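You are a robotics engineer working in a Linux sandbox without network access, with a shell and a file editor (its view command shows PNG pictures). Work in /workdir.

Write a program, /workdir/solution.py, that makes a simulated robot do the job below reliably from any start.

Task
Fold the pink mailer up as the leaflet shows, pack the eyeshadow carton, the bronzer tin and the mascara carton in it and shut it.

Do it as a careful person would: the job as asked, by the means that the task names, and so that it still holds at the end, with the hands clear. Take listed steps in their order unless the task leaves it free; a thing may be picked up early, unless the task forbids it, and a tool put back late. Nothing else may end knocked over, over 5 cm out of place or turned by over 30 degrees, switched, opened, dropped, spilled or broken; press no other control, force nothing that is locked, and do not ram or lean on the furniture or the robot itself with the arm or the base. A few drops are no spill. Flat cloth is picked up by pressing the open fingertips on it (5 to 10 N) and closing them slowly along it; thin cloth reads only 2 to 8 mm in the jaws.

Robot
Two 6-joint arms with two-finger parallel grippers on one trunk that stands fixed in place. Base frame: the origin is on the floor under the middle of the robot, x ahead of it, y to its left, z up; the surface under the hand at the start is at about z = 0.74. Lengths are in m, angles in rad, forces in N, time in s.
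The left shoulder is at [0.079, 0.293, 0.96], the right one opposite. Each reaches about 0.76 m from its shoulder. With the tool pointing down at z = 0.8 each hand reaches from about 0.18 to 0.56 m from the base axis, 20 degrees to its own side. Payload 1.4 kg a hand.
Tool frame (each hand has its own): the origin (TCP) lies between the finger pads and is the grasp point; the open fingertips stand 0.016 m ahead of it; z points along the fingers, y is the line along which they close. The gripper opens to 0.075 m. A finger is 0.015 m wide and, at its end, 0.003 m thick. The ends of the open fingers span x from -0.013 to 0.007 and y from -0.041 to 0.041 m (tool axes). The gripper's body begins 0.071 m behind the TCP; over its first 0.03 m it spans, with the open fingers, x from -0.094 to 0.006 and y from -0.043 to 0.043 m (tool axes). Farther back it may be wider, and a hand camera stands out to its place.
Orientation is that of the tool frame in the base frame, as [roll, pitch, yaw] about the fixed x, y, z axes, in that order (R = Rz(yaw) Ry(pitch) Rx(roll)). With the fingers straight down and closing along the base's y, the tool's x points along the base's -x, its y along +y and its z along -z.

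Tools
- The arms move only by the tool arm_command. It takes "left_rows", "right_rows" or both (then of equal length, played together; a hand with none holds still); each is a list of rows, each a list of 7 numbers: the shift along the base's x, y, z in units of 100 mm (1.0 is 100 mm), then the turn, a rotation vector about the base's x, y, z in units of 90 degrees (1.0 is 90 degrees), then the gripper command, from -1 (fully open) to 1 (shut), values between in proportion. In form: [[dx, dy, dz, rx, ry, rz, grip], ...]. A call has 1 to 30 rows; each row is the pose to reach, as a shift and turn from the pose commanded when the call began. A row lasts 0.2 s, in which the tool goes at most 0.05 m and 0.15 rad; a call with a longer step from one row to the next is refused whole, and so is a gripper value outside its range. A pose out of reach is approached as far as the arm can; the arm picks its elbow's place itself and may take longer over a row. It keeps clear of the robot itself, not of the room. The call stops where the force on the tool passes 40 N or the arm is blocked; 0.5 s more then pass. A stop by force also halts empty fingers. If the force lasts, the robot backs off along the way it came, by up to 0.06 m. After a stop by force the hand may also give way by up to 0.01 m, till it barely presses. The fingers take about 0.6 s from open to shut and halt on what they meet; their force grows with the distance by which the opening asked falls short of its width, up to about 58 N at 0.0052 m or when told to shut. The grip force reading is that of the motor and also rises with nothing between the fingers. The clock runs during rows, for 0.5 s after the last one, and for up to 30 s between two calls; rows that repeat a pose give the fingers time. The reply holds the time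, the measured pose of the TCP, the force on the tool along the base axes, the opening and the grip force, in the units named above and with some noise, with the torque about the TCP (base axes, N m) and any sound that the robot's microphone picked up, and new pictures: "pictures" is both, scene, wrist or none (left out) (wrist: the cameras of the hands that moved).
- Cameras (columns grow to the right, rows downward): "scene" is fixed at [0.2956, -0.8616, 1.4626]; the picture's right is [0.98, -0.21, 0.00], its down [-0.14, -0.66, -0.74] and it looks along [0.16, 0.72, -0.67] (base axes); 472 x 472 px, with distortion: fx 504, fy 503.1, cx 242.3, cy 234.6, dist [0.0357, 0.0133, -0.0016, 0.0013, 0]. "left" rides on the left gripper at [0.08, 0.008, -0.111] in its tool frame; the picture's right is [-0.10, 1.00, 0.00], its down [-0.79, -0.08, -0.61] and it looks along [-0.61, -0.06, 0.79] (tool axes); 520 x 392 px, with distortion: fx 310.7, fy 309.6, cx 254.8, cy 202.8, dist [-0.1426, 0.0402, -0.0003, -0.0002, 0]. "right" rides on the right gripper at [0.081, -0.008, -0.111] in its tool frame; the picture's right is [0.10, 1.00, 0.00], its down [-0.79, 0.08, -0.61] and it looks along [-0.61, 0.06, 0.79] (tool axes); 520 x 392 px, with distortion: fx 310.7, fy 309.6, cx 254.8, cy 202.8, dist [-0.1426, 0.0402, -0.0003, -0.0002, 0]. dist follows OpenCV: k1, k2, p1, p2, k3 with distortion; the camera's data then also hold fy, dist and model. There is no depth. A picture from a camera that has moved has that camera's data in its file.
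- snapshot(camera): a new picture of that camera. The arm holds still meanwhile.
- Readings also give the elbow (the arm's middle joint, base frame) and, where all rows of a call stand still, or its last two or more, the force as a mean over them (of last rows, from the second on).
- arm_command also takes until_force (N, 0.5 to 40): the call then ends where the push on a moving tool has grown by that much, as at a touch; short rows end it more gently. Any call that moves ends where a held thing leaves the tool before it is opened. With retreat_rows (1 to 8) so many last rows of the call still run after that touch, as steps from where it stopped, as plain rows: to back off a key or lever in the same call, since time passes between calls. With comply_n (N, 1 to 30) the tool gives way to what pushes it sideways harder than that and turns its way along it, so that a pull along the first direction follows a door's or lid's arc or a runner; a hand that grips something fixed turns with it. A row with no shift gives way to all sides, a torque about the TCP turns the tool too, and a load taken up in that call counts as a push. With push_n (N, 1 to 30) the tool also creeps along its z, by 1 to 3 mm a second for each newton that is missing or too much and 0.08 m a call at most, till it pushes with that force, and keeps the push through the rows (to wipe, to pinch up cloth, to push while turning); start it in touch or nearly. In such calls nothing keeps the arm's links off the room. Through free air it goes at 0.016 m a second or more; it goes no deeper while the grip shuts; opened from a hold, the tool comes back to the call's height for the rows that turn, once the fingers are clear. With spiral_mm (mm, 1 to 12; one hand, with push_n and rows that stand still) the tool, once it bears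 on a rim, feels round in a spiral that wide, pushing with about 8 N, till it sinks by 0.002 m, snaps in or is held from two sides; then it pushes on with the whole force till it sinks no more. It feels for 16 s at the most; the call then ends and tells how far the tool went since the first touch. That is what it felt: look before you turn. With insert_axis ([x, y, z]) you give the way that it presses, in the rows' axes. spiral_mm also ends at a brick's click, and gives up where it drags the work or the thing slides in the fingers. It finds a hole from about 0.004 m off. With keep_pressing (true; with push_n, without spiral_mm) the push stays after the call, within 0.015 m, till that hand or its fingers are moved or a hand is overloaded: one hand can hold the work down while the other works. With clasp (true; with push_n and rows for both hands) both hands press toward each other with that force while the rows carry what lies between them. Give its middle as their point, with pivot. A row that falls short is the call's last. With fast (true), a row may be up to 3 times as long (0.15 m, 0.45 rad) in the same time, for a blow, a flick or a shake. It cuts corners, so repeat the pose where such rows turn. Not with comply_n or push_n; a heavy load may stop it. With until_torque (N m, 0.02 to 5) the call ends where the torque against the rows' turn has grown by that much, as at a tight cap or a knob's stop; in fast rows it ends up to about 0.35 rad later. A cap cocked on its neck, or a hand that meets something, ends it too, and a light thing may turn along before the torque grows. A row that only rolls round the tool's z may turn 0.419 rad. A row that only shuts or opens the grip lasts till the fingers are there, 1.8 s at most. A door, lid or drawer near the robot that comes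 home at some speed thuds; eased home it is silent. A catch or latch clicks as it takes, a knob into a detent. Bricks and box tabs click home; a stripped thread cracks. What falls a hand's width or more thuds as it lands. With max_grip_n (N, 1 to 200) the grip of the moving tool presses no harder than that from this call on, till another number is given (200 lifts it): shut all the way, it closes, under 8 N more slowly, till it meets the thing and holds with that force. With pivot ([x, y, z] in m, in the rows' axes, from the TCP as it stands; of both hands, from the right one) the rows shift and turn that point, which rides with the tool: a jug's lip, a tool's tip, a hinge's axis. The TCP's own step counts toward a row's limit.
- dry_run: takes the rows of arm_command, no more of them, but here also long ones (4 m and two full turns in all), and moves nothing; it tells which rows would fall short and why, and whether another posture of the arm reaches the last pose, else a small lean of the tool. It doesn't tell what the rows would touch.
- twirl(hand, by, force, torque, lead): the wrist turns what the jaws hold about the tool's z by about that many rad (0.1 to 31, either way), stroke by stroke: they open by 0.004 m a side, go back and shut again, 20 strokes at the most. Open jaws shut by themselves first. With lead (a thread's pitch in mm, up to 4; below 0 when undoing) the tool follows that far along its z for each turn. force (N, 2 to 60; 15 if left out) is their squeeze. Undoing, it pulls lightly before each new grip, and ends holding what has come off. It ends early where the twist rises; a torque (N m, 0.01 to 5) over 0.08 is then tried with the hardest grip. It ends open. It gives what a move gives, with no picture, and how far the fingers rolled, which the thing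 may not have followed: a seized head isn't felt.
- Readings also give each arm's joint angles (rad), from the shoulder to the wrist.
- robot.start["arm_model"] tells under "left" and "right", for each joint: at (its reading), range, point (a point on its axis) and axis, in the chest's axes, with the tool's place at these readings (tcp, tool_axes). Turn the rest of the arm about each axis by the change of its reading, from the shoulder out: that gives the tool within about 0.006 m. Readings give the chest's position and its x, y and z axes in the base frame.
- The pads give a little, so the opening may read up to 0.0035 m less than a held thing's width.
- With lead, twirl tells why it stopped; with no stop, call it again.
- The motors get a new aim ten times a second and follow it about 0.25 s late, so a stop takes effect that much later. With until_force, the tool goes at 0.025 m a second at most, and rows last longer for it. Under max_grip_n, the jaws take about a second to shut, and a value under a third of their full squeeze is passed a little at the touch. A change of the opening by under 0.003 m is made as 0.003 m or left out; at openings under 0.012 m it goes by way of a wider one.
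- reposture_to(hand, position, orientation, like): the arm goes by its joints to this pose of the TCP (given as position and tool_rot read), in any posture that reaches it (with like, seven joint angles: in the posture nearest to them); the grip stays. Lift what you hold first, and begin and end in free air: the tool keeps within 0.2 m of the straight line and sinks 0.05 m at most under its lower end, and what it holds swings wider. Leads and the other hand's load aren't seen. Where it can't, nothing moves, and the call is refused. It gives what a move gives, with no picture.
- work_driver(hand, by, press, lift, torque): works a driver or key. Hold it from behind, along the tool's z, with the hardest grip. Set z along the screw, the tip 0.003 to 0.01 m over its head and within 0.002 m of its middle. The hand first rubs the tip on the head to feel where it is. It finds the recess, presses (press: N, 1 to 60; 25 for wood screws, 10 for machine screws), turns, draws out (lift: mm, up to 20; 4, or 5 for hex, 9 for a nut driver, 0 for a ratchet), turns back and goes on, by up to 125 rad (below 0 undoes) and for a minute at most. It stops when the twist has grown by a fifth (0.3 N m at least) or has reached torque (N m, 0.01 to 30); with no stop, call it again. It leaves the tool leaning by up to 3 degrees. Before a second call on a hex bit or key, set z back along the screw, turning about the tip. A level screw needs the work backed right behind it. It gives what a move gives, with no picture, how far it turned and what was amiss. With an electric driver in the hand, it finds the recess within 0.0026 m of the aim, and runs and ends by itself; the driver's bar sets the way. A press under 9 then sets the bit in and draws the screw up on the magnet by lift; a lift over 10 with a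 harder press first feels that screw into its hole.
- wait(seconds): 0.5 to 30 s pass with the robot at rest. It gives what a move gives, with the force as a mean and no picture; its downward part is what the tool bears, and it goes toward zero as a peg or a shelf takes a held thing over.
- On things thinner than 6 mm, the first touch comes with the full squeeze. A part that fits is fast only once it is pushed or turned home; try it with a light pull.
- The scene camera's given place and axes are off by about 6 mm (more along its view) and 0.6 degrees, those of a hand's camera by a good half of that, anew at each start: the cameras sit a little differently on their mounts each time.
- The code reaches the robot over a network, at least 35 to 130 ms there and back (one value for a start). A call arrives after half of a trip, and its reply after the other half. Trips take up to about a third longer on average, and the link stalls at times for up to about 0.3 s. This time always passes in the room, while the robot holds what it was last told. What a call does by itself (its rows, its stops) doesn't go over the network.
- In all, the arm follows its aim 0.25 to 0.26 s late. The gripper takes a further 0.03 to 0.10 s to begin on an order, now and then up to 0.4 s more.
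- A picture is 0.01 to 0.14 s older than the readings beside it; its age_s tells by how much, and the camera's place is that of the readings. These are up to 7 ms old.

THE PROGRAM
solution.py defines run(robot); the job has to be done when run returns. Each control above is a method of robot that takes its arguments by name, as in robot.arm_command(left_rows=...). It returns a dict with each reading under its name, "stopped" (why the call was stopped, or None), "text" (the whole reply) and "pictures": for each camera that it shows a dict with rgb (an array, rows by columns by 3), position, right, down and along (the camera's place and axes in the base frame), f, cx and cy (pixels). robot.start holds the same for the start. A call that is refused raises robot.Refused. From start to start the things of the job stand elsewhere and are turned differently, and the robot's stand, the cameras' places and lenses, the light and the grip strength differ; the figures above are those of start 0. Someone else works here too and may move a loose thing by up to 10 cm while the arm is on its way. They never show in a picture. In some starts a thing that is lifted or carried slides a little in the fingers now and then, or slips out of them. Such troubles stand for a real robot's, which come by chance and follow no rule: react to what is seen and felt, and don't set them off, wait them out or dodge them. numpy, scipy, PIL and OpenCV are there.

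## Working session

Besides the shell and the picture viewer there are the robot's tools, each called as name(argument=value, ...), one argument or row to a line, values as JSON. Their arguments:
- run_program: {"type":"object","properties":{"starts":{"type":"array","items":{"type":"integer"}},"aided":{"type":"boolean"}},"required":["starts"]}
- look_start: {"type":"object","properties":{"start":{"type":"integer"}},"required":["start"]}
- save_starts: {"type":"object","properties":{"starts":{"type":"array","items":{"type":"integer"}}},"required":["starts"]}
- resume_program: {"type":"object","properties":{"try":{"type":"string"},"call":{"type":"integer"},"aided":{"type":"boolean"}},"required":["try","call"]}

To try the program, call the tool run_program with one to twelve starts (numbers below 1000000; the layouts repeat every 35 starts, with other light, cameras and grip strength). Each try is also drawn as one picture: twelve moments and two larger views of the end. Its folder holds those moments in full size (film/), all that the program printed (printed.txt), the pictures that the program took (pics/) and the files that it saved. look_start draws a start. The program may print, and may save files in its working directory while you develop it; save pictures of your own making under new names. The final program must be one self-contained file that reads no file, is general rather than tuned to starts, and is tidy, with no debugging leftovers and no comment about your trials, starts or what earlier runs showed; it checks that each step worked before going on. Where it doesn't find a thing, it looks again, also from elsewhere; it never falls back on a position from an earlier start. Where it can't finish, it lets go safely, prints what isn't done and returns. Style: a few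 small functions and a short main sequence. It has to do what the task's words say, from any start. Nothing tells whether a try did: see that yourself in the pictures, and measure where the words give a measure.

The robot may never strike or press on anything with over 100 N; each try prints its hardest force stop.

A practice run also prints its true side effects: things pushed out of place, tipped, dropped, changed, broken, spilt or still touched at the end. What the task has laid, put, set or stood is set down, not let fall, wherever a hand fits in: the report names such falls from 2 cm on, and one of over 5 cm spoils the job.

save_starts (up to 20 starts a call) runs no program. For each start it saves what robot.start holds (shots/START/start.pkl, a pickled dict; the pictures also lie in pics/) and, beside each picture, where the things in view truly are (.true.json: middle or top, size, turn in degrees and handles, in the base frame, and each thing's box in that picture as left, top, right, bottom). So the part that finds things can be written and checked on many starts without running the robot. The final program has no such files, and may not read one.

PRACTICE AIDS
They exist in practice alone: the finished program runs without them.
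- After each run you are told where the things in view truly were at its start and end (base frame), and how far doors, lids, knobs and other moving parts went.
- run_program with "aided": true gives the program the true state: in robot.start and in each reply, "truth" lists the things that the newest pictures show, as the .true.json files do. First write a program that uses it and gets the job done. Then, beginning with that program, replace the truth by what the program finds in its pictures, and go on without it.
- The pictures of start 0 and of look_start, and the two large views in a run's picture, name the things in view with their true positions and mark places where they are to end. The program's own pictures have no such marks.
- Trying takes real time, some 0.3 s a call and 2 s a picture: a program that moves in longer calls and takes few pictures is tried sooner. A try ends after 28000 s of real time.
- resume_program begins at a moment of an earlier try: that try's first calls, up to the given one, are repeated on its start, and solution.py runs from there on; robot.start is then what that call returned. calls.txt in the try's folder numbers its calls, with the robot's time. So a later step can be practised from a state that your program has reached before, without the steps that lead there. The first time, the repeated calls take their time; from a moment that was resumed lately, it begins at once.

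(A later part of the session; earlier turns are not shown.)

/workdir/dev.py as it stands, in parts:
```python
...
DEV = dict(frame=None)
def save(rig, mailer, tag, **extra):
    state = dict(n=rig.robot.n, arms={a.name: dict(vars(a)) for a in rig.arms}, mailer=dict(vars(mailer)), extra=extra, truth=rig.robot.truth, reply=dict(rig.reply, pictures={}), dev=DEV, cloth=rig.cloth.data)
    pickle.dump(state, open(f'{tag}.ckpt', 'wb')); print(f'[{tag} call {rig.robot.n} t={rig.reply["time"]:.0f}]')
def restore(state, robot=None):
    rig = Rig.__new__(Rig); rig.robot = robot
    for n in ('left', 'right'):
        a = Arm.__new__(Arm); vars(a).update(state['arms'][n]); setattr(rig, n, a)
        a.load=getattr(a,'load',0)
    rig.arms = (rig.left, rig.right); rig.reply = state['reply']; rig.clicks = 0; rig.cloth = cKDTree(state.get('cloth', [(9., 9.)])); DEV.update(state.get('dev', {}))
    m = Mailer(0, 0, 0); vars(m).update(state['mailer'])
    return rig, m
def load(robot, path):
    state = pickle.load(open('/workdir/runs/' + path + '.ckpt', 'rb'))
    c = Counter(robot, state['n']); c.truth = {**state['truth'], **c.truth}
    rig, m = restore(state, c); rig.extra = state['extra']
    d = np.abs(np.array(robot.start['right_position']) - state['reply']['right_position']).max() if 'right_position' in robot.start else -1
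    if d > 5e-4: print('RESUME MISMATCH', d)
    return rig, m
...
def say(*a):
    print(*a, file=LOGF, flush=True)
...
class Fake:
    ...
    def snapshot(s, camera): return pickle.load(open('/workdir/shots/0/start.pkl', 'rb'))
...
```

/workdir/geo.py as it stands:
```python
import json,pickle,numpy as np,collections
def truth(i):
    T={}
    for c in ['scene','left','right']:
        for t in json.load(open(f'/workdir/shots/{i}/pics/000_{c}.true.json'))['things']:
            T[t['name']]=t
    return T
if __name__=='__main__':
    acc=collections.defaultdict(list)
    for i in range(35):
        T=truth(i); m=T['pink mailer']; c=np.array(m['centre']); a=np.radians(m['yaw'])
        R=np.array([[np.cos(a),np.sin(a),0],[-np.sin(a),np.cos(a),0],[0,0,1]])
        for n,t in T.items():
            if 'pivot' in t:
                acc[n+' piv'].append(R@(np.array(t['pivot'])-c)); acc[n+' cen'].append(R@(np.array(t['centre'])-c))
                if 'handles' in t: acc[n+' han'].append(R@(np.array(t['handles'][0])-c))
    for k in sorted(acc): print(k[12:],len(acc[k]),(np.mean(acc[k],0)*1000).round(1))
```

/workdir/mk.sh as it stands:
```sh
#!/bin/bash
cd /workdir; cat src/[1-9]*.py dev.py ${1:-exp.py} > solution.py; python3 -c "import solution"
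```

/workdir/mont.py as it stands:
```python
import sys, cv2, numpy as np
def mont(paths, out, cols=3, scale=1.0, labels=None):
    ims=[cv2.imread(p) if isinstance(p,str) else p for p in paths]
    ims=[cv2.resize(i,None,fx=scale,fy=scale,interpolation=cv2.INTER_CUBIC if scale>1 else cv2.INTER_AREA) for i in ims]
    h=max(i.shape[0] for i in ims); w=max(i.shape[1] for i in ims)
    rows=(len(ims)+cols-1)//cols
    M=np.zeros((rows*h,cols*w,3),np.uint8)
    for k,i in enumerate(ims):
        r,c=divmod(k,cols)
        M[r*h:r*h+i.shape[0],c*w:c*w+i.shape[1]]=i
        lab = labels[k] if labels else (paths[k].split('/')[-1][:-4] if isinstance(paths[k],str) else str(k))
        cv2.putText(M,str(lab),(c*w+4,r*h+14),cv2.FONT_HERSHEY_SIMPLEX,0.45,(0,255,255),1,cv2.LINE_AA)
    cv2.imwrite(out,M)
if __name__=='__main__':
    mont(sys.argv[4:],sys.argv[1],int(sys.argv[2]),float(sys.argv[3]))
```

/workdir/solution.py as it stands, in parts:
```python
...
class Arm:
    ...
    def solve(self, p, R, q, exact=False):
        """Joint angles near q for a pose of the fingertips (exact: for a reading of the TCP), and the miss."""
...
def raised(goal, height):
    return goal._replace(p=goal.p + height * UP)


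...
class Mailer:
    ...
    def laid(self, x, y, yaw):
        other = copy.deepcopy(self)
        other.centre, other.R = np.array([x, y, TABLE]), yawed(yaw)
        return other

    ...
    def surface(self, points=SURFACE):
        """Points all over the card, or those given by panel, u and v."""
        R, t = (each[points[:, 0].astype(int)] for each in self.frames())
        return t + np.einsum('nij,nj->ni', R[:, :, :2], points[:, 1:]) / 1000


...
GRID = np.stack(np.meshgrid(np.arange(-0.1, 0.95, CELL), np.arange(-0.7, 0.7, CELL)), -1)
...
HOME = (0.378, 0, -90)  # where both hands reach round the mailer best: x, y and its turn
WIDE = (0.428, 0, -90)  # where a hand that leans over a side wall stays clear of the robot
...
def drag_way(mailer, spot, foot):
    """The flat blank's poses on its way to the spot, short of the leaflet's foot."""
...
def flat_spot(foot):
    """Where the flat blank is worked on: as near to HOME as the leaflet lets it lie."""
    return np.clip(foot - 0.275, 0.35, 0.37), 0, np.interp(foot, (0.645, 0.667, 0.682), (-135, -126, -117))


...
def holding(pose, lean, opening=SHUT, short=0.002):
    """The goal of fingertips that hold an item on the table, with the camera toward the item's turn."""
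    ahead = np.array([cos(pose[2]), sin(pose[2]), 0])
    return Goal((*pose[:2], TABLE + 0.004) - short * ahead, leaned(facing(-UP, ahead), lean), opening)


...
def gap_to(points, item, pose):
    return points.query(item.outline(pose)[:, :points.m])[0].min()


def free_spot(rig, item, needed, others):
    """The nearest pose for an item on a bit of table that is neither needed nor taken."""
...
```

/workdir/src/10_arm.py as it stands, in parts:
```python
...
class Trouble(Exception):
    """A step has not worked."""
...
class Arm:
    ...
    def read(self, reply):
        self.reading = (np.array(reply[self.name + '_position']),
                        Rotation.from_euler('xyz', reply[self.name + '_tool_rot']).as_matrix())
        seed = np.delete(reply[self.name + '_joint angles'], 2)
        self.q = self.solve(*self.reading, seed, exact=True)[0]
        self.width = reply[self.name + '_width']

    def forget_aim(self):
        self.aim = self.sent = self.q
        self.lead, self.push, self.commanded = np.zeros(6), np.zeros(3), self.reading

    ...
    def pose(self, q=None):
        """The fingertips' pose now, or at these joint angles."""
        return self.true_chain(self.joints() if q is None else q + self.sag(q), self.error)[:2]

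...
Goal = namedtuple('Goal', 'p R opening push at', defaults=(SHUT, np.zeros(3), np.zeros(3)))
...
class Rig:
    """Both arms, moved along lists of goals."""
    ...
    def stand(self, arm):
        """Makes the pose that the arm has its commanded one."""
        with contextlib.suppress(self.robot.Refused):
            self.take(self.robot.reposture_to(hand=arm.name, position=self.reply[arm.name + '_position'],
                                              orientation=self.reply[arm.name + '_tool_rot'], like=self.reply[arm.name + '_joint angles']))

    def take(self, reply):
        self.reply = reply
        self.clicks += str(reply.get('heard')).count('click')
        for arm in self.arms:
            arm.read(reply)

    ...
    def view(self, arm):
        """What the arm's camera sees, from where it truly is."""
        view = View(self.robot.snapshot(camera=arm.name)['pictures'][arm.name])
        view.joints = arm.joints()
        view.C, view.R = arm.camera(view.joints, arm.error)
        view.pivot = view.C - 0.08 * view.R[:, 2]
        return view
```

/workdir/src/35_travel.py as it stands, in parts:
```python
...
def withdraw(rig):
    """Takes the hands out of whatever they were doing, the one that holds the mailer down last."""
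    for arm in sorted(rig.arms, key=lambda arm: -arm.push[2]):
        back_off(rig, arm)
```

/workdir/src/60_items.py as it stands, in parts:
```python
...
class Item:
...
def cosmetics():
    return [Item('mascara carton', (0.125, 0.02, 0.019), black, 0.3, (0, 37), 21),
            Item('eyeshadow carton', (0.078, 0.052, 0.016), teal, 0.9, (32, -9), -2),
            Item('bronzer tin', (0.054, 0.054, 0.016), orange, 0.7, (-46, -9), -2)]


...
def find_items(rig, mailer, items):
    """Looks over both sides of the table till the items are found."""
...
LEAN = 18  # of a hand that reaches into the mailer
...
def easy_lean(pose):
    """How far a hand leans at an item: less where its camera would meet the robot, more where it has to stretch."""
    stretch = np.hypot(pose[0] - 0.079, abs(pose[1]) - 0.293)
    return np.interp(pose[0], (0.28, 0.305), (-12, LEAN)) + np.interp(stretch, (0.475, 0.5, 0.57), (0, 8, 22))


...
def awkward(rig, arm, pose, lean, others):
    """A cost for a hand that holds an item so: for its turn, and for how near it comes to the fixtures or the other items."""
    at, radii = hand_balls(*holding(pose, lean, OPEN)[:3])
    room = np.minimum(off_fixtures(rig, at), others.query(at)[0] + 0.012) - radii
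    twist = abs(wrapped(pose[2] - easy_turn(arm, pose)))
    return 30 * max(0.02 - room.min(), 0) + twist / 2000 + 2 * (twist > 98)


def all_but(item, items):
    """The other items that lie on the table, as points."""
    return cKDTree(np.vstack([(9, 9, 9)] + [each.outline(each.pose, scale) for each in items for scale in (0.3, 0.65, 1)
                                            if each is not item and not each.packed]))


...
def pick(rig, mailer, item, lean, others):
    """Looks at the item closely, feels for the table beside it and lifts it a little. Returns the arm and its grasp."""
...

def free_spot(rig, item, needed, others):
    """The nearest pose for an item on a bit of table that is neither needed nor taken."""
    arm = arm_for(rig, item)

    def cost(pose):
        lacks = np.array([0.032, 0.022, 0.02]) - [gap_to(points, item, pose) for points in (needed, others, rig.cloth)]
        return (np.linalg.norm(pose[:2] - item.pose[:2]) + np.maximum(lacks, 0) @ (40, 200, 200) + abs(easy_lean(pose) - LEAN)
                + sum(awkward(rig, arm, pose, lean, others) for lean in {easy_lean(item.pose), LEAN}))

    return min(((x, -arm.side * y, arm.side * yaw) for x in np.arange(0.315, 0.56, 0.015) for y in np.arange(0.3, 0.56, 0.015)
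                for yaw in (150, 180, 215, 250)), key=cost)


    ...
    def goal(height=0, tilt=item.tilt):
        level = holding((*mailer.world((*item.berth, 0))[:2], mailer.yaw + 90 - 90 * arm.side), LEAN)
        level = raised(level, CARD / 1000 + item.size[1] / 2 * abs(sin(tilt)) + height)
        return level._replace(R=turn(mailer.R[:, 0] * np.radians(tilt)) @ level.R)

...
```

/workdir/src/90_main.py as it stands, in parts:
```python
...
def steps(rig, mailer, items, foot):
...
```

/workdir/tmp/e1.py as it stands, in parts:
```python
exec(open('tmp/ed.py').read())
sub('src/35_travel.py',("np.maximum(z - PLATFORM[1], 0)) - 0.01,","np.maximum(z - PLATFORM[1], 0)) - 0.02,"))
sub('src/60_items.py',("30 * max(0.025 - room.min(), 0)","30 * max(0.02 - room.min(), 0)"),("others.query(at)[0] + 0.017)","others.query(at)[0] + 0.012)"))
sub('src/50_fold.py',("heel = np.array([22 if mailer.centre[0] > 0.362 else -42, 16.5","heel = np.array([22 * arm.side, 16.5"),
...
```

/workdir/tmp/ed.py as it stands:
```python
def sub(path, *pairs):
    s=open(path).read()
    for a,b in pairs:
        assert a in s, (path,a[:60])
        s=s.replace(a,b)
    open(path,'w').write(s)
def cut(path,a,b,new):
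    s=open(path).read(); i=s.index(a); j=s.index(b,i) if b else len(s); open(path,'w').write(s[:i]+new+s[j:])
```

```bash
cd /workdir && python3 -c "
from PIL import Image
names=['082_left','085_left','099_left','106_left','109_left','137_left']
ims=[Image.open(f'runs/078_start59/pics/{n}.png').convert('RGB') for n in names]
W,H=ims[0].size
m=Image.new('RGB',(W*3,H*2))
for i,im in enumerate(ims): m.paste(im,((i%3)*W,(i//3)*H))
m.save('tmp/m59.png')
"; ls runs/078_start59/film; cat src/10_arm.py src/35_travel.py
```

```text
00_0s.png
01_16s.png
02_38s.png
03_67s.png
04_99s.png
05_129s.png
06_155s.png
07_196s.png
08_246s.png
09_307s.png
10_365s.png
11_445s.png
"""Folds the pink mailer, packs the three cosmetics in it and shuts it."""
import contextlib
import copy
import re
from collections import namedtuple

import cv2
import numpy as np
from scipy.optimize import least_squares
from scipy.spatial import cKDTree
from scipy.spatial.transform import Rotation

TABLE = 0.74
UP = np.array([0.0, 0.0, 1.0])
OPEN, SHUT = 0.075, 0.0
TIP = np.array([0.001, 0.0, 0.016])  # the middle of the fingers' ends, in the tool frame


class Trouble(Exception):
    """A step has not worked."""


class Stopped(Trouble):
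    """A move has ended before its goal."""


def turn(vector):
    return cv2.Rodrigues(np.asarray(vector, float))[0]


def turn_of(R):
    return Rotation.from_matrix(R).as_rotvec()


def yawed(degrees):
    return turn(UP * np.radians(degrees))


def unit(vector):
    return np.asarray(vector, float) / np.linalg.norm(vector)


def sin(degrees):
    return np.sin(np.radians(degrees))


def cos(degrees):
    return np.cos(np.radians(degrees))


def between(x, table):
    """The row of a table at x, which is looked up in its first column."""
    table = np.array(table, float)
    return np.array([np.interp(x, table[:, 0], column) for column in table.T[1:]])


def wrapped(degrees, period=360):
    return (degrees + period / 2) % period - period / 2


def facing(fingers, camera):
    """The tool's axes, from where its fingers point and to which side its camera stands."""
    z = unit(fingers)
    y = unit(np.cross(z, camera))
    return np.array([np.cross(y, z), y, z]).T


def aimed(azimuth, tilt, camera):
    """Axes with the fingers tilted from straight down toward one azimuth, and the camera toward another."""
    return turn(np.radians(tilt) * np.array([sin(azimuth), -cos(azimuth), 0])) @ facing(-UP, (cos(camera), sin(camera), 0))


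def leaned(axes, degrees):
    """The axes, turned about the line of closing so that the fingers' flare stays behind the tips."""
    return axes @ turn([0, -np.radians(degrees), 0])


# ------------------------------------------------------------------------------ the arms

class Arm:
    """One arm. Its poses are the true ones of the fingertips; `error` tells how the readings differ from them."""

    FRICTION = np.array([0.0045, 0.013, 0.009, 0.0065, 0.0075, 0.0055])  # how far each joint trails its aim
    STIFFNESS = np.array([80, 80, 80, 10, 10, 10])  # N m for each rad
    BACKLASH = np.radians([0.18, 0.05, 0, 0, 0.05, 0])
    DROOP = np.radians([0, 0.05, 0.05, 0.5, 0.6, 0])  # for each N m
    PLAY = np.radians([0, 0, 0, 0.14, 0.1, 0])
    # joint offsets, shift and turn of the shoulder, shift and turn of the camera on its mount
    ERROR_SIZE = np.repeat([0.02, 0.05, 0.008, 0.012, 0.004, 0.008], 3)

    def __init__(self, name, start):
        model, joints = start['arm_model'][name], [0, 1, 3, 4, 5, 6]
        chest = np.array(start['chest position'])
        self.name, self.side = name, 1 if name == 'right' else -1
        self.zero, self.range = np.array(model['at'])[joints], np.array(model['range'])[joints]
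        self.points = np.array(model['point'])[joints] + chest
        self.axes = np.array([unit(model['axis'][k]) for k in joints])
        self.tcp = np.array(model['tcp']) + chest
        self.tool = turn(turn_of(np.array(model['tool_axes']).T))
        self.error = np.zeros(18)
        self.q = self.zero
        self.opening, self.load = start[name + '_width'], 0  # load: how far what it holds stands out
        self.read(start)
        self.forget_aim()
        view = View(start['pictures'][name])
        p, R = self.chain(self.q)[:2]
        self.mount = (R.T @ (view.C - p), R.T @ view.R)

    def read(self, reply):
        self.reading = (np.array(reply[self.name + '_position']),
                        Rotation.from_euler('xyz', reply[self.name + '_tool_rot']).as_matrix())
        seed = np.delete(reply[self.name + '_joint angles'], 2)
        self.q = self.solve(*self.reading, seed, exact=True)[0]
        self.width = reply[self.name + '_width']

    def forget_aim(self):
        self.aim = self.sent = self.q
        self.lead, self.push, self.commanded = np.zeros(6), np.zeros(3), self.reading

    def chain(self, q):
        """The TCP's pose as the robot reckons it, with a point on each joint's axis, and the axes."""
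        R, t, points, axes = np.eye(3), np.zeros(3), [], []
        for point, axis, angle in zip(self.points, self.axes, q - self.zero):
            points.append(R @ point + t)
            axes.append(R @ axis)
            joint = turn(axis * angle)
            t, R = t + R @ (point - joint @ point), R @ joint
        return R @ self.tcp + t, R @ self.tool, np.array(points), np.array(axes)

    def sag(self, q, load=0):
        """What the joints turn, unread, under the arm's weight and its load and in their backlash."""
        p, R, P, axes = self.chain(q)
        centres = np.array([(P[1] + P[2]) / 2, (P[2] + P[3]) / 2, P[3], P[4], p + R @ [-0.04, 0, -0.11]])
        borne = (np.arange(6)[:, None] <= [1, 2, 2, 3, 5]) * np.array([1.2, 0.9, 0.4, 0.4, 0.8])
        lever = borne @ centres - borne.sum(1)[:, None] * P
        torque = 9.81 * (axes[:, 1] * lever[:, 0] - axes[:, 0] * lever[:, 1]) - load
        return self.DROOP * torque + self.PLAY * np.tanh(20 * torque) - self.BACKLASH * self.lead / self.FRICTION

    def true_chain(self, q, error):
        p, R, points, axes = self.chain(q + error[:6])
        tilt, shoulder = turn(error[9:12]), self.points[0]
        return shoulder + tilt @ (p + R @ TIP - shoulder) + error[6:9], tilt @ R, points, axes

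    def pose(self, q=None):
        """The fingertips' pose now, or at these joint angles."""
        return self.true_chain(self.joints() if q is None else q + self.sag(q), self.error)[:2]

    def joints(self):
        """The joints' angles now, with what they give way unread."""
        behind = self.sent - self.q
        return self.q + self.sag(self.q, self.STIFFNESS * (behind - np.clip(behind, -self.FRICTION, self.FRICTION)))

    def lens(self, error):
        """The camera's place and axes, from the fingertips."""
        return self.mount[0] - TIP + error[12:15], turn(error[15:18]) @ self.mount[1]

    def camera(self, q, error):
        p, R = self.true_chain(q, error)[:2]
        place, axes = self.lens(error)
        return p + R @ place, R @ axes

    def solve(self, p, R, q, exact=False):
        """Joint angles near q for a pose of the fingertips (exact: for a reading of the TCP), and the miss."""
        for _ in range(40):
            at, now, points, axes = self.chain(q) if exact else self.true_chain(q + self.sag(q), self.error)
            miss = np.r_[p - at, 0.2 * turn_of(R @ now.T)]
            if np.abs(miss).max() < 5e-5:
                break
            J = np.vstack([np.cross(axes, at - points).T, 0.2 * axes.T])
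            step = J.T @ np.linalg.solve(J @ J.T + 1e-5 * np.eye(6), miss)
            margin = -0.1 if exact else 0.03
            q = np.clip(q + step * min(1, 0.4 / np.abs(step).max()), self.range[:, 0] + margin, self.range[:, 1] - margin)
        return q, np.linalg.norm(miss)

    def aim_at(self, q, push, at=(0, 0, 0)):
        """The joint angles to send so that the soft joints, for all their friction, come to q and push so hard."""
        p, R, points, axes = self.chain(q)
        load = np.cross(axes, p + R @ (TIP + at) - points) @ push
        self.lead = np.clip(self.lead + 8 * (q - self.aim), -self.FRICTION, self.FRICTION)
        self.aim, self.push = q, push
        return np.clip(q + self.lead + load * (1 / self.STIFFNESS + self.DROOP), *(self.range + (0.005, -0.005)).T)

    def way_to(self, goal, count):
        """So many sets of joint angles to send for a straight way to the goal."""
        (p, R), push = self.pose(self.aim), self.push
        twist, way = turn_of(goal.R @ R.T), []
        for f in np.arange(1, count + 1) / count:
            target = p + f * (goal.p - p), turn(f * twist) @ R
            q, miss = self.solve(*target, self.aim)
            if miss > 0.012:
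                raise Trouble(f"a pose is out of the {self.name} arm's reach")
            way.append(self.aim_at(q, push + f * (goal.push - push), goal.at))
        return way

    def rows_for(self, goal, step):
        p, R = self.pose(self.aim)
        far = max(np.linalg.norm(goal.p - p) / step, np.linalg.norm(turn_of(goal.R @ R.T)) / (5 * step))
        return int(far + np.linalg.norm(goal.push - self.push) / 3) + 1

    def splits_for(self, q):
        """Into how many rows the way from what was last sent to q has to be cut."""
        poses = [self.chain(each)[:2] for each in np.linspace(self.sent, q, 4)]
        steps = [max(np.linalg.norm(b[0] - a[0]) / 0.04, np.linalg.norm(turn_of(b[1] @ a[1].T)) / 0.13) for a, b in zip(poses, poses[1:])]
        return int(max(3 * max(steps), np.abs(q - self.sent)[:3].max() / 0.12)) + 1


# the fingertips' place and axes, the opening, the force with which the hand is to push, and where, from between the tips
Goal = namedtuple('Goal', 'p R opening push at', defaults=(SHUT, np.zeros(3), np.zeros(3)))


def raised(goal, height):
    return goal._replace(p=goal.p + height * UP)


class Rig:
    """Both arms, moved along lists of goals."""

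    def __init__(self, robot):
        self.robot = robot
        self.left, self.right = Arm('left', robot.start), Arm('right', robot.start)
        self.arms = (self.left, self.right)
        self.reply, self.clicks = robot.start, 0
        self.cloth = cKDTree([(9.0, 9.0)])  # the spots of the table on which cloth has been seen

    def other(self, arm):
        return self.left if arm is self.right else self.right

    def move(self, paths, step=0.02, **options):
        """Plays the arms' paths together, straight from goal to goal."""
        knots, heading = [], []
        for k in range(max(map(len, paths.values()))):
            goals = {arm: Goal(*path[min(k, len(path) - 1)]) for arm, path in paths.items()}
            count = max(arm.rows_for(goal, step) for arm, goal in goals.items())
            for each in zip(*(arm.way_to(goal, count) for arm, goal in goals.items())):
                knots.append({arm: (q, goal.opening) for (arm, goal), q in zip(goals.items(), each)})
                heading.append(k)
        got_to = self.follow(knots, **options)
        if got_to is not None:
            self.move({arm: path[min(heading[got_to], len(path) - 1):] for arm, path in paths.items()}, step, **options)

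    def follow(self, knots, rest=0, pictures='none', **options):
        """Sends the arms through these joint angles and openings. Returns the knot at which card slid out of the fingers."""
        rows, heading = {arm: [] for arm in knots[0]}, []
        for k, knot in enumerate(knots):
            splits = max(arm.splits_for(q) for arm, (q, _) in knot.items())
            heading += [k] * splits
            for arm, (q, opening) in knot.items():
                rows[arm] += [(*arm.chain(each)[:2], opening) for each in np.linspace(arm.sent, q, splits + 1)[1:]]
                arm.sent, arm.opening = q, opening
        heading += heading[-1:] * rest
        for first in range(0, len(heading), 30):
            fault = self.play({arm: (each + each[-1:] * rest)[first:first + 30] for arm, each in rows.items()},
                              pictures=pictures if first + 30 >= len(heading) else 'none', **options)
            if fault and 'left the tool' in fault:
                return heading[min(first + int(re.search(r'row (\d+)', fault)[1]), len(heading)) - 1]
            if fault:
                raise Stopped(fault)

    def play(self, rows, **options):
        """One call. Returns why it was stopped or refused, if it was."""
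        for arm, each in rows.items():
            p0, R0 = arm.commanded
            options[arm.name + '_rows'] = [np.r_[(p - p0) * 10, turn_of(R @ R0.T) * 2 / np.pi, 1 - 2 * w / OPEN].tolist()
                                           for p, R, w in each]
            arm.commanded = each[-1][:2]
        try:
            self.take(self.robot.arm_command(**options))
            fault = self.reply['stopped'] or next((s for s in self.reply['text'].split('\n') if 'reach' in s), None)
        except self.robot.Refused as refusal:
            fault = str(refusal)
        for arm in self.arms if fault else ():
            pressing = np.linalg.norm(arm.push) > 5
            if arm in rows or not pressing or 'passed its limit' in fault:
                if 'now the measured one' not in fault or not (arm in rows or pressing):
                    self.stand(arm)
                arm.forget_aim()
        return fault

    def stand(self, arm):
        """Makes the pose that the arm has its commanded one."""
        with contextlib.suppress(self.robot.Refused):
            self.take(self.robot.reposture_to(hand=arm.name, position=self.reply[arm.name + '_position'],
                                              orientation=self.reply[arm.name + '_tool_rot'], like=self.reply[arm.name + '_joint angles']))

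    def take(self, reply):
        self.reply = reply
        self.clicks += str(reply.get('heard')).count('click')
        for arm in self.arms:
            arm.read(reply)

    def wait(self, seconds):
        self.take(self.robot.wait(seconds=seconds))

    def view(self, arm):
        """What the arm's camera sees, from where it truly is."""
        view = View(self.robot.snapshot(camera=arm.name)['pictures'][arm.name])
        view.joints = arm.joints()
        view.C, view.R = arm.camera(view.joints, arm.error)
        view.pivot = view.C - 0.08 * view.R[:, 2]
        return view


# ------------------------------------------------------------------------------ ways through free air

# balls that cover a finger and the rest of the hand: x, y, z from the fingertips and the radius, in mm
FINGER = np.array([(0, 1, -4, 6), (-5, 3, -17, 11), (-13, 5, -33, 17), (-10, 8, -56, 18), (-35, 8, -58, 19),
                   (-14, 10, -80, 22), (-42, 10, -80, 22), (-70, 10, -82, 22)]) / 1000
PALM = np.array([(x, y, -102, 26) for x in (-14, -45, -76) for y in (-26, 26)]
                + [(-45, 0, -140, 36), (-45, 0, -185, 36), (35, 0, -135, 22), (82, 0, -132, 36)]) / 1000
PLATFORM = (0.14, 0.915)  # the front and the top of what the arms stand on


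def hand_balls(p, R, opening, load=0):
    """The middles and radii of balls that cover a hand and what it holds."""
    finger = FINGER + (0, opening / 2, 0, 0)
    hand = np.vstack([finger, finger * (1, -1, 1, 1), PALM, (0, 0, -0.01, load)])
    return p + hand[:, :3] @ R.T, hand[:, 3]


def balls(arm, q, opening):
    """The same for the hand and the forearm at these joint angles."""
    p, R, joints, _ = arm.true_chain(q, arm.error)
    at, radii = hand_balls(p, R, arm.width if arm.load else opening, arm.load)
    links = np.vstack([np.linspace(joints[2], joints[3], 7), joints[4]])
    return np.vstack([at, links]), np.r_[radii, np.full(len(links), 0.04)]


def off_fixtures(rig, at):
    """How far points are from the platform and from the heap of cloth, which clings to a hand."""
    x, _, z = at.T
    return np.minimum(np.hypot(np.maximum(x - PLATFORM[0], 0), np.maximum(z - PLATFORM[1], 0)) - 0.02,
                      np.hypot(rig.cloth.query(at[:, :2])[0], np.maximum(z - TABLE - 0.1, 0)) - 0.015)


def room_for(rig, arm, mailer):
    """A function that tells how far each of the arm's balls is from the nearest thing, at given joint angles."""
    other = rig.other(arm)
    there, sizes = balls(other, other.aim, other.opening)
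    card = cKDTree(mailer.surface())

    def room(q):
        at, radii = balls(arm, q, arm.opening)
        x, _, z = at.T
        gaps = [card.query(at)[0], (np.linalg.norm(at[:, None] - there, axis=2) - sizes).min(1) - 0.02,
                off_fixtures(rig, at), z - TABLE - 0.02, np.maximum(0.7 - x, z - 1.1)]
        return np.min(gaps, axis=0) - radii

    return room


DETOUR = np.array([0.7, 0.6, 0.7, 0.9, 0.9, 1.2])  # how far each joint may stray from the straight way


def free_way(arm, end, room, margin=0.025):
    """Joint angles to pass on the way to `end`, so that the arm stays well off everything."""
    start, random = arm.aim, np.random.default_rng(0)
    at_start, at_end = room(start), room(end)

    def cost(via):
        knots = [start, *via, end]
        way = np.vstack([np.linspace(a, b, 2 + int(np.abs((b - a) * (2, 2, 2, 1, 1, 0.6)).max() / 0.14)) for a, b in zip(knots, knots[1:])])
        gone = np.r_[0, np.cumsum(np.linalg.norm(np.diff(way, axis=0), axis=1))][:, None]
        needed = np.minimum(np.minimum(at_start + 0.02 * gone, at_end + 0.02 * (gone[-1] - gone)) - 0.002, margin)
        lack = np.maximum(needed - [room(q) for q in way], 0)
        return lack.max() + lack.max(1).mean(), gone[-1, 0]

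    via = straight = np.linspace(start, end, 4)[1:3]
    low, high = np.maximum(straight - DETOUR, arm.range[:, 0] + 0.08), np.minimum(straight + DETOUR, arm.range[:, 1] - 0.08)
    low[:, 1] = np.maximum(low[:, 1], -0.5)  # the upper arm stays off the trunk
    lack, length = cost(via)
    for attempt in range(600):
        if lack < 0.002 + attempt * 2e-5:
            break
        nudge = random.normal(size=(random.integers(1, 3), 6)) * random.choice([0.08, 0.2, 0.45]) * (random.random(6) < 0.6)
        trial = np.clip(via + nudge, low, high)
        new = cost(trial)
        if new[0] + 0.002 * new[1] < lack + 0.002 * length:
            via, (lack, length) = trial, new
    else:
        raise Trouble(f'the {arm.name} arm finds no free way')
    for joint in np.tile(np.eye(6), (2, 1)) if attempt else ():
        shorter = via + 0.5 * joint * (straight - via)
        via = shorter if cost(shorter)[0] < max(lack, 0.002) else via
    return [*via, end]


def travel(rig, arm, mailer, goal, **options):
    """Takes the hand to the goal by the arm's joints, round the mailer and the other arm."""
    goal = Goal(*goal)
    seeds = [arm.aim] + [np.r_[0.5 * arm.side, 0.6, 1.4, 0.8, 1.57, roll] for roll in (0, -1.5, 1.5)]
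    end, miss = min((arm.solve(goal.p, goal.R, seed) for seed in seeds),
                    key=lambda found: found[1] + 1e-4 * np.abs(found[0] - arm.aim).sum())
    if miss > 0.012:
        raise Trouble(f"a pose is out of the {arm.name} arm's reach")
    arm.opening = goal.opening
    way = free_way(arm, end, room_for(rig, arm, mailer))
    while rig.follow([{arm: (arm.aim_at(q, goal.push), goal.opening)} for q in way], **options) is not None:
        way = free_way(arm, end, room_for(rig, arm, mailer))


def mirrored(arm, place, azimuth, tilt, camera):
    """The goal of an open hand that is written for the right arm, in the base frame, for this arm."""
    return Goal(np.multiply(place, (1, arm.side, 1)), aimed(arm.side * azimuth, tilt, arm.side * camera), OPEN)


LOOKOUT = ((0.30, -0.28, 0.93), 61, 27, 222)


def park(rig, mailer, *arms):
    """Takes the hands to where they see the whole mailer and are out of each other's way."""
    for arm in arms or rig.arms:
        goal = mirrored(arm, *LOOKOUT)
        for attempt in range(3):
            if np.linalg.norm(arm.pose()[0] - goal.p) > 0.01:
                try:
                    travel(rig, arm, mailer, goal, rest=1)
                    break
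                except Trouble:
                    if attempt == 2:
                        raise
                    back_off(rig, arm)


def look(rig, mailer, creases=(), arms=()):
    """Finds out how the mailer lies now, and how it is folded."""
    park(rig, mailer, *arms)
    views = [rig.view(arm) for arm in arms or rig.arms]
    log_look(rig, mailer, views, creases)
    track(mailer, views, creases)
    report(rig, mailer)


def back_off(rig, arm):
    """Loosens the hand's hold and draws it back along its fingers."""
    p, R = arm.pose()
    opening = min(OPEN, arm.width + 0.02) if arm.width > arm.opening + 0.001 else arm.opening
    for back in (0, 0.03, 0.06, 0.09):
        arm.aim, arm.push, arm.load = arm.q, np.zeros(3), 0
        with contextlib.suppress(Trouble):
            rig.move({arm: [Goal(p + back * (0.3 * UP - R[:, 2]), R, opening)]}, rest=1)


def withdraw(rig):
    """Takes the hands out of whatever they were doing, the one that holds the mailer down last."""
    for arm in sorted(rig.arms, key=lambda arm: -arm.push[2]):
        back_off(rig, arm)
```

View /workdir/tmp/m59.png

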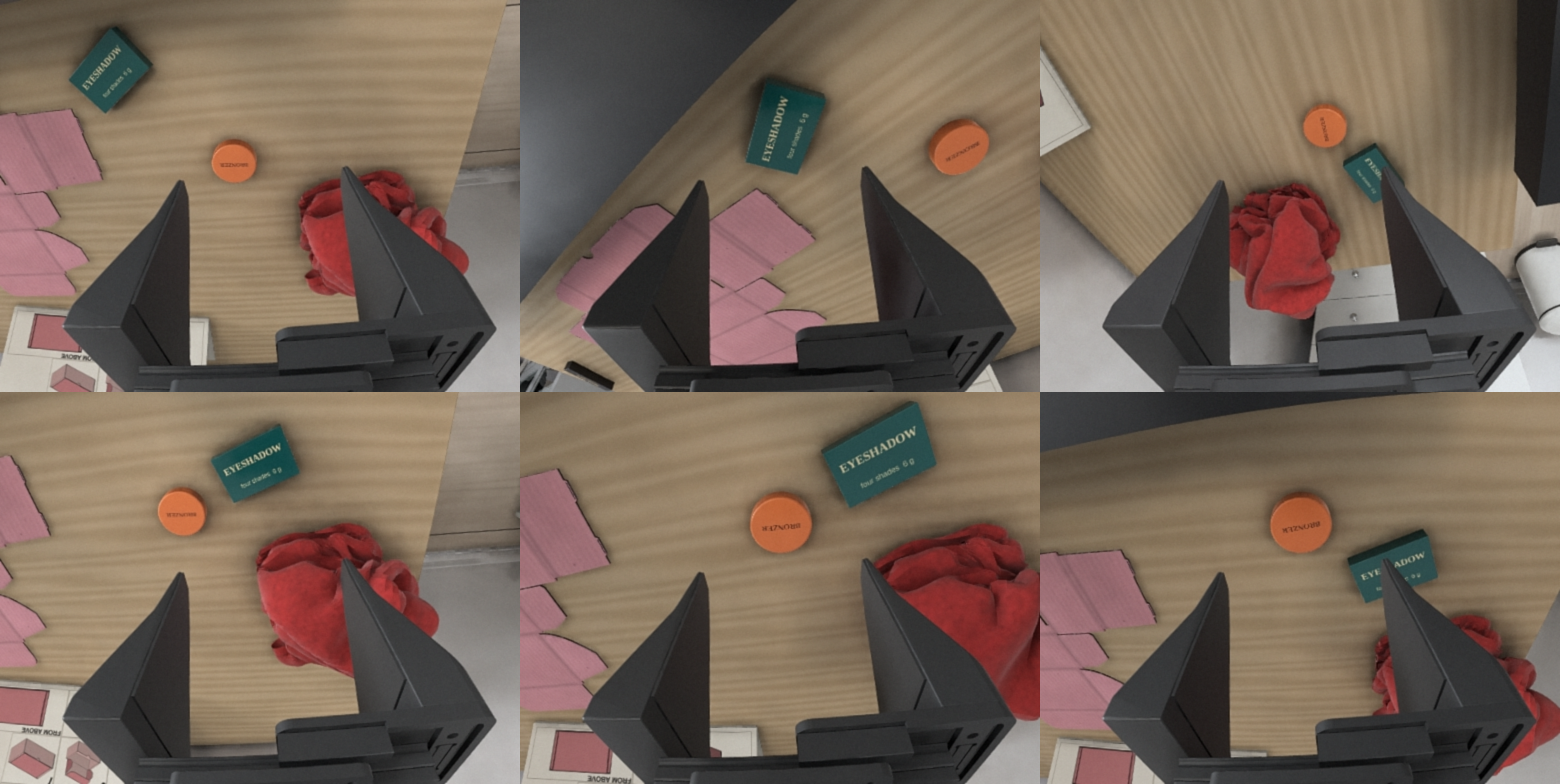

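```bash
cd /workdir && ls runs/079_start59 && cat runs/079_start59/log.txt | head -30 && cat > exp3.py <<'EOF'
def run(robot):
    rig, m = load(robot, '079_start59/s0')
    rig.take(robot.start)
    for a in rig.arms:
        rig.stand(a); a.forget_aim(); a.opening = a.width
    items = cosmetics()
    mv = Rig.move
    def logged(self, paths, *a, **k):
        mv(self, paths, *a, **k)
        arm = self.left; p, R = arm.pose(); g = Goal(*list(paths.values())[0][-1])
        t = self.robot.truth.get('bronzer tin', {})
        print(self.robot.n, 'tip', (p * 1000).round(), 'goal', (g.p * 1000).round(), 'z', R[:, 2].round(2), 'y', R[:, 1].round(2), 'w%.1f' % (arm.width * 1000), 'G', self.reply['left_grasp_force'], t.get('centre'))
    Rig.move = logged
    find_items(rig, m, items)
    print([i.pose for i in items], DEV['frame'])
    try:
        pick(rig, m, items[2], easy_lean(items[2].pose), all_but(items[2], items))
    except Trouble as t:
        print('TROUBLE', t)
    rig.view(rig.left); rig.robot.snapshot(camera='scene')
EOF
./mk.sh exp3.py
```

```text
calls.txt
film
film.png
log.txt
look0103.pkl
pics
printed.txt
s0.ckpt
s1.ckpt
sight001.pkl
sight002.pkl
sight003.pkl
sight004.pkl
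sight005.pkl
sight006.pkl
sight007.pkl
sight008.pkl
sight009.pkl
sight010.pkl
sight011.pkl
sight012.pkl
sight013.pkl
sight014.pkl
sight015.pkl
sight016.pkl
sight017.pkl
sight018.pkl
solution.py
survey.pkl
53 misfit [2 3 1 2 2 4 2 4 4 3 2 2 2 3 2 2 2 4 3 3 2 2 3 2] @324,-85,0,-91,0 eyes=242,227,8,122,0 bron=369,342,8,-96,0 masc=388,-487,9,164,0
frame (array([ 0.00575121, -0.00719701]), np.float64(-1.1457265238941972))
foot 0.6560000000000007
# making room for the blank
67 items [ 389. -476.  165.] [233. 231. 124.] [359. 349.  72.] 
74 picked eyeshadow carton w51.1 h2.5 eyes=244,230,31,122,0
76 set eyeshadow carton w51.1 e[-3.  1.  4.] eyes=325,432,8,109,0
83 items [ 389. -477.  165.] [315. 438. 111.] [358. 349. 167.] 
91 picked bronzer tin w52.5 h3.6 bron=368,342,32,-96,0
93 set bronzer tin w52.5 e[-1. -1.  2.] bron=549,320,8,-70,0
100 items [ 388. -476.  165.] [314. 439. 110.] [538. 330. 113.] 
103 == 317,-78,-90 err -1,-0,1.2 | 
```

resume_program(
  try="078_start59",
  call=102,
  aided=true,
)

```text
start 59: the program ran to its end; ended at 207 s after 17 calls; force stops 0; side effects: gift bronzer is still touched; picture: runs/080_start59/film.png
truly, at the start (base frame, m): pink mailer middle [0.324, -0.085, 0.741], turned -91.0 degrees; eyeshadow carton middle [0.242, 0.227, 0.748], turned 122.0 degrees; pink mailer inside top [0.328, -0.085, 0.743], turned -91.0 degrees; bronzer tin middle [0.369, 0.342, 0.748], turned -96.0 degrees; mascara carton middle [0.388, -0.487, 0.749], turned 164.0 degrees; pink mailer right outer wall middle [0.322, -0.219, 0.741], turned to -0.0 degrees (shut 90.0, open 0.0); pink mailer right front ear middle [0.232, -0.204, 0.741], turned to -0.0 degrees (shut 90.0, open 0.0); pink mailer right wall top middle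 [0.322, -0.258, 0.741], turned to 0.0 degrees (shut 90.0, open 0.0); pink mailer front wall middle [0.232, -0.084, 0.741], turned to 0.0 degrees (shut 90.0, open 0.0); pink mailer left front ear middle [0.235, 0.036, 0.741], turned to -0.0 degrees (shut 90.0, open 0.0); pink mailer left wall top middle [0.326, 0.087, 0.741], turned to 0.0 degrees (shut 90.0, open 0.0); pink mailer left outer wall middle [0.326, 0.049, 0.741], turned to -0.0 degrees (shut 90.0, open 0.0); pink mailer left inner wall middle [0.326, 0.126, 0.741], turned to 0.0 degrees (shut 90.0, open 0.0); pink mailer right inner wall middle [0.321, -0.296, 0.741], turned to 0.0 degrees (shut 90.0, open 0.0); pink mailer right back ear middle [0.413, -0.207, 0.741], turned to 0.0 degrees (shut 90.0, open 0.0); pink mailer back wall middle [0.416, -0.087, 0.741], turned to -0.0 degrees (shut 90.0, open 0.0)
truly, at the end (base frame, m): pink mailer middle [0.324, -0.085, 0.741], turned -91.0 degrees; eyeshadow carton middle [0.326, 0.431, 0.748], turned 109.0 degrees; pink mailer inside top [0.328, -0.085, 0.743], turned -91.0 degrees; bronzer tin middle [0.269, 0.347, 0.772], turned -85.0 degrees; pink mailer right inner wall middle [0.321, -0.296, 0.741], turned to 0.0 degrees (shut 90.0, open 0.0); pink mailer right wall top middle [0.322, -0.258, 0.741], turned to 0.0 degrees (shut 90.0, open 0.0); pink mailer right outer wall middle [0.322, -0.219, 0.741], turned to -0.0 degrees (shut 90.0, open 0.0); pink mailer left inner wall middle [0.326, 0.126, 0.741], turned to 0.0 degrees (shut 90.0, open 0.0); pink mailer right front ear middle [0.232, -0.204, 0.741], turned to -0.0 degrees (shut 90.0, open 0.0); pink mailer right back ear middle [0.413, -0.207, 0.741], turned to 0.0 degrees (shut 90.0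, open 0.0); pink mailer left wall top middle [0.326, 0.087, 0.741], turned to 0.0 degrees (shut 90.0, open 0.0); red t-shirt middle [0.503, 0.514, 0.784], its own corners (two of the hem, then the upper outer ends) [[0.51, 0.42, 0.743], [0.484, 0.524, 0.742], [0.631, 0.433, 0.752], [0.443, 0.445, 0.741]], the middle of its top edge [0.534, 0.624, 0.745], 12% lying open; pink mailer left outer wall middle [0.326, 0.049, 0.741], turned to -0.0 degrees (shut 90.0, open 0.0); pink mailer front wall middle [0.232, -0.084, 0.741], turned to 0.0 degrees (shut 90.0, open 0.0); pink mailer right lid wing middle [0.504, -0.201, 0.741], turned to 0.0 degrees (shut 90.0, open 0.0); pink mailer left front ear middle [0.235, 0.036, 0.741], turned to -0.0 degrees (shut 90.0, open 0.0)
truly, parts that move: pink mailer right outer wall turns from 90 (shut) to 0 (open) degrees: -0 at the start, -0 to -0 on the way, -0 at the end; pink mailer right front ear turns from 90 (shut) to 0 (open) degrees: -0 at the start, -0 to -0 on the way, -0 at the end; pink mailer right wall top turns from 90 (shut) to 0 (open) degrees: 0 at the start, 0 to 0 on the way, 0 at the end; pink mailer front wall turns from 90 (shut) to 0 (open) degrees: 0 at the start, 0 to 0 on the way, 0 at the end; pink mailer left front ear turns from 90 (shut) to 0 (open) degrees: -0 at the start, -0 to -0 on the way, -0 at the end; pink mailer left wall top turns from 90 (shut) to 0 (open) degrees: 0 at the start, 0 to 0 on the way, 0 at the end; pink mailer left outer wall turns from 90 (shut) to 0 (open) degrees: -0 at the start, -0 to -0 on the way, -0 at the end; pink mailer left inner wall turns from 90 (shut) to 0 (open) degrees: 0 at the start, 0 to 0 on the way, 0 at the end
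RESUME MISMATCH 0.0015000000000000013
[array([  0.38874171,  -0.47603187, 165.05190431]), array([  0.31463765,   0.43881753, 110.30172079]), array([ 0.25717765,  0.35009276, 39.13041295])] (array([ 0.00575121, -0.00719701]), np.float64(-1.1457265238941972))
65 tip [256. 349. 743.] goal [259. 349. 740.] z [-0.16  0.15 -0.98] y [0.65 0.76 0.01] w74.9 G 0.0 [0.268, 0.345, 0.748]
66 tip [258. 349. 747.] goal [259. 349. 747.] z [-0.16  0.14 -0.98] y [0.65 0.76 0.  ] w74.9 G 0.0 [0.268, 0.345, 0.748]
67 tip [261. 349. 748.] goal [259. 349. 747.] z [-0.15  0.13 -0.98] y [0.65 0.76 0.  ] w51.8 G 11.0 [0.27, 0.346, 0.748]
68 tip [260. 349. 772.] goal [259. 349. 772.] z [-0.15  0.13 -0.98] y [0.65 0.76 0.  ] w51.8 G 10.6 [0.269, 0.347, 0.772]
```

```bash
cd /workdir && sed -n 1,60p off.py; cat > tmp/chk59.py <<'EOF'
import sys; sys.path.insert(0,'/workdir')
import pickle, numpy as np
from solution import *
st=pickle.load(open('/workdir/runs/079_start59/s1.ckpt','rb'))
rig,m=restore(st); foot=st['extra']['foot']
items=cosmetics()
for it,p in zip(items,([0.3887,-0.476,165],[0.3146,0.4388,110.3],[0.2572,0.350,39])): it.pose=np.array(p)
poses=drag_way(m, flat_spot(foot), foot) + [m.laid(*HOME), m.laid(*WIDE)]
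x, y = np.moveaxis(GRID, -1, 0)
lanes = GRID[(np.abs(x - 0.42) < 0.07) & (np.abs(y) < 0.315)]
needed = cKDTree(np.vstack([lanes] + [each.surface()[::3, :2] for each in poses]))
it=items[2]; lean=easy_lean(it.pose); spot=free_spot(rig,it,needed,all_but(it,items))
print('lean',lean,'spot',spot,'easy there',easy_lean(spot),'gap',gap_to(needed,it,it.pose))
for l in (lean,0,18):
    g=raised(holding(spot,l),0.02); print(l, rig.left.solve(g.p,g.R,np.r_[-.5,.6,1.4,.8,1.57,0])[1])
print(GRID.shape, GRID.min((0,1)), GRID.max((0,1)), rig.cloth.data.min(0))
EOF
cd tmp && python3 chk59.py
```

```text
import glob
for _f in sorted(glob.glob('/workdir/src/[1-9]*.py'))+['/workdir/dev.py']: exec(compile(open(_f).read(),_f,'exec'))
from mont import mont
from geo import truth
def start(i): return pickle.load(open(f'/workdir/shots/{i}/start.pkl','rb'))
def draw(m,view,sc=2,reach=3):
    im=cv2.resize(view.rgb[...,::-1].copy(),None,fx=sc,fy=sc,interpolation=cv2.INTER_CUBIC); o=match_edges(view,m,reach)
    for uv,g,c in zip(o['pixel'],agreeing(o),o['card']):
        cv2.circle(im,tuple(np.round(((uv+.5)*sc-.5)*16).astype(int)),int(8*sc),((0,255,0) if not c else (255,255,0)) if g else (0,0,255),-1,cv2.LINE_AA,4)
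    return im
def unslim(d):
    v=View(dict(rgb=cv2.imdecode(d['rgb'],1),position=d['C'],right=d['R'][:,0],down=d['R'][:,1],along=d['R'][:,2],f=d['f'][0],fy=d['f'][1],cx=d['middle'][0],cy=d['middle'][1],dist=d['dist']))
    v.pivot,v.joints=d['pivot'],d['joints']; return v
def loadlook(path):
    e=pickle.load(open(path,'rb')); m=Mailer(0,0,0); vars(m).update(e.get('mailer',{})); return [unslim(d) for d in e['views']],m,e
lean -12.0 spot (np.float64(0.5400000000000003), np.float64(0.33), -180) easy there 18.0 gap 0.07513643622243855
-12.0 0.03054460597056372
0 6.439355577064926e-06
18 1.679004312784045e-06
(350, 263, 2) [-0.1 -0.7] [0.948 0.696] [0.396 0.432]
```

```bash
cd /workdir && python3 - <<'EOF'
exec(open('tmp/ed.py').read())
sub('src/10_arm.py',
("""    def aim_at(self, q, push, at=(0, 0, 0)):""",
"""    def joints_for(self, goal):
        \"\"\"Joint angles for the goal in the posture nearest to the present one that reaches it, and the miss.\"\"\"
        seeds = [self.aim] + [np.r_[0.5 * self.side, 0.6, 1.4, 0.8, 1.57, roll] for roll in (0, -1.5, 1.5)]
        return min((self.solve(goal.p, goal.R, seed) for seed in seeds), key=lambda found: found[1] + 1e-4 * np.abs(found[0] - self.aim).sum())

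    def aim_at(self, q, push, at=(0, 0, 0)):"""))
sub('src/35_travel.py',
("""    seeds = [arm.aim] + [np.r_[0.5 * arm.side, 0.6, 1.4, 0.8, 1.57, roll] for roll in (0, -1.5, 1.5)]
    end, miss = min((arm.solve(goal.p, goal.R, seed) for seed in seeds),
                    key=lambda found: found[1] + 1e-4 * np.abs(found[0] - arm.aim).sum())
""","""    end, miss = arm.joints_for(goal)
"""))
sub('src/60_items.py',
("""def free_spot(rig, item, needed, others):
    \"\"\"The nearest pose for an item on a bit of table that is neither needed nor taken.\"\"\"""",
"""def free_spot(rig, item, lean, needed, others):
    \"\"\"The nearest pose for an item, in reach of a hand that leans so, on a bit of table that is neither needed nor taken.\"\"\""""),
("""                + sum(awkward(rig, arm, pose, lean, others) for lean in {easy_lean(item.pose), LEAN}))

    return min(((x, -arm.side * y, arm.side * yaw) for x in np.arange(0.315, 0.56, 0.015) for y in np.arange(0.3, 0.56, 0.015)
                for yaw in (150, 180, 215, 250)), key=cost)
""",
"""                + sum(awkward(rig, arm, pose, each, others) for each in {lean, LEAN}))

    for pose in sorted(((x, -arm.side * y, arm.side * yaw) for x in np.arange(0.315, 0.56, 0.015) for y in np.arange(0.3, 0.56, 0.015)
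                        for yaw in (150, 180, 215, 250)), key=cost):
        if all(arm.joints_for(raised(holding(pose, lean), height))[1] < 0.001 for height in (0, 0.1)):
            return pose
    raise Trouble(f'there is no place for the {item.name}')
"""),
("free_spot(rig, item, needed, others)\n    arm, _","free_spot(rig, item, lean, needed, others)\n    arm, _"))
EOF
cat > exp3.py <<'EOF'
def run(robot):
    rig, m = load(robot, '079_start59/s0'); foot = rig.extra['foot']
    rig.take(robot.start)
    for a in rig.arms:
        rig.stand(a); a.forget_aim(); a.opening = a.width
    items = cosmetics()
    for i, (name, step) in enumerate(steps(rig, m, items, foot)):
        say('#', name)
        try: step()
        except Trouble as t: print('FAILED', name, t); say('FAILED', t); withdraw(rig); return
        save(rig, m, f's{i + 1}', k=i + 1, foot=foot)
    print('DONE')
EOF
./mk.sh exp3.py; sed -i 's/free_spot(rig,it,needed/free_spot(rig,it,lean,needed/' tmp/chk59.py; cd tmp; time python3 chk59.py; cd ..
```

```text
lean -12.0 spot (np.float64(0.315), np.float64(0.34500000000000003), -215) easy there 18.0 gap 0.07513643622243855
-12.0 1.6104733232995422e-06
0 3.8008425581798426e-05
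18 3.786487105597902e-06
(350, 263, 2) [-0.1 -0.7] [0.948 0.696] [0.396 0.432]
real	0m1.012s
user	0m1.180s
sys	0m0.032s
```

```bash
cd /workdir && python3 - <<'EOF'
from PIL import Image, ImageDraw
import glob
S=[57,58,61,63,64,65,67,68,69,47,48]
m=Image.new('RGB',(4*400,3*302))
for i,s in enumerate(S):
    f=sorted(glob.glob(f'runs/078_start{s}/pics/*_left.png')+glob.glob(f'runs/078_start{s}/pics/*_right.png'),key=lambda p:int(p.split('/')[-1].split('_')[0]))[-1]
    im=Image.open(f).convert('RGB').rotate(180).resize((400,302)); ImageDraw.Draw(im).text((4,4),f'{s} {f.split("/")[-1]}',fill=(255,255,0))
    m.paste(im,((i%4)*400,(i//4)*302))
m.save('tmp/ends.png')
EOF
```

```text
(no output)
```

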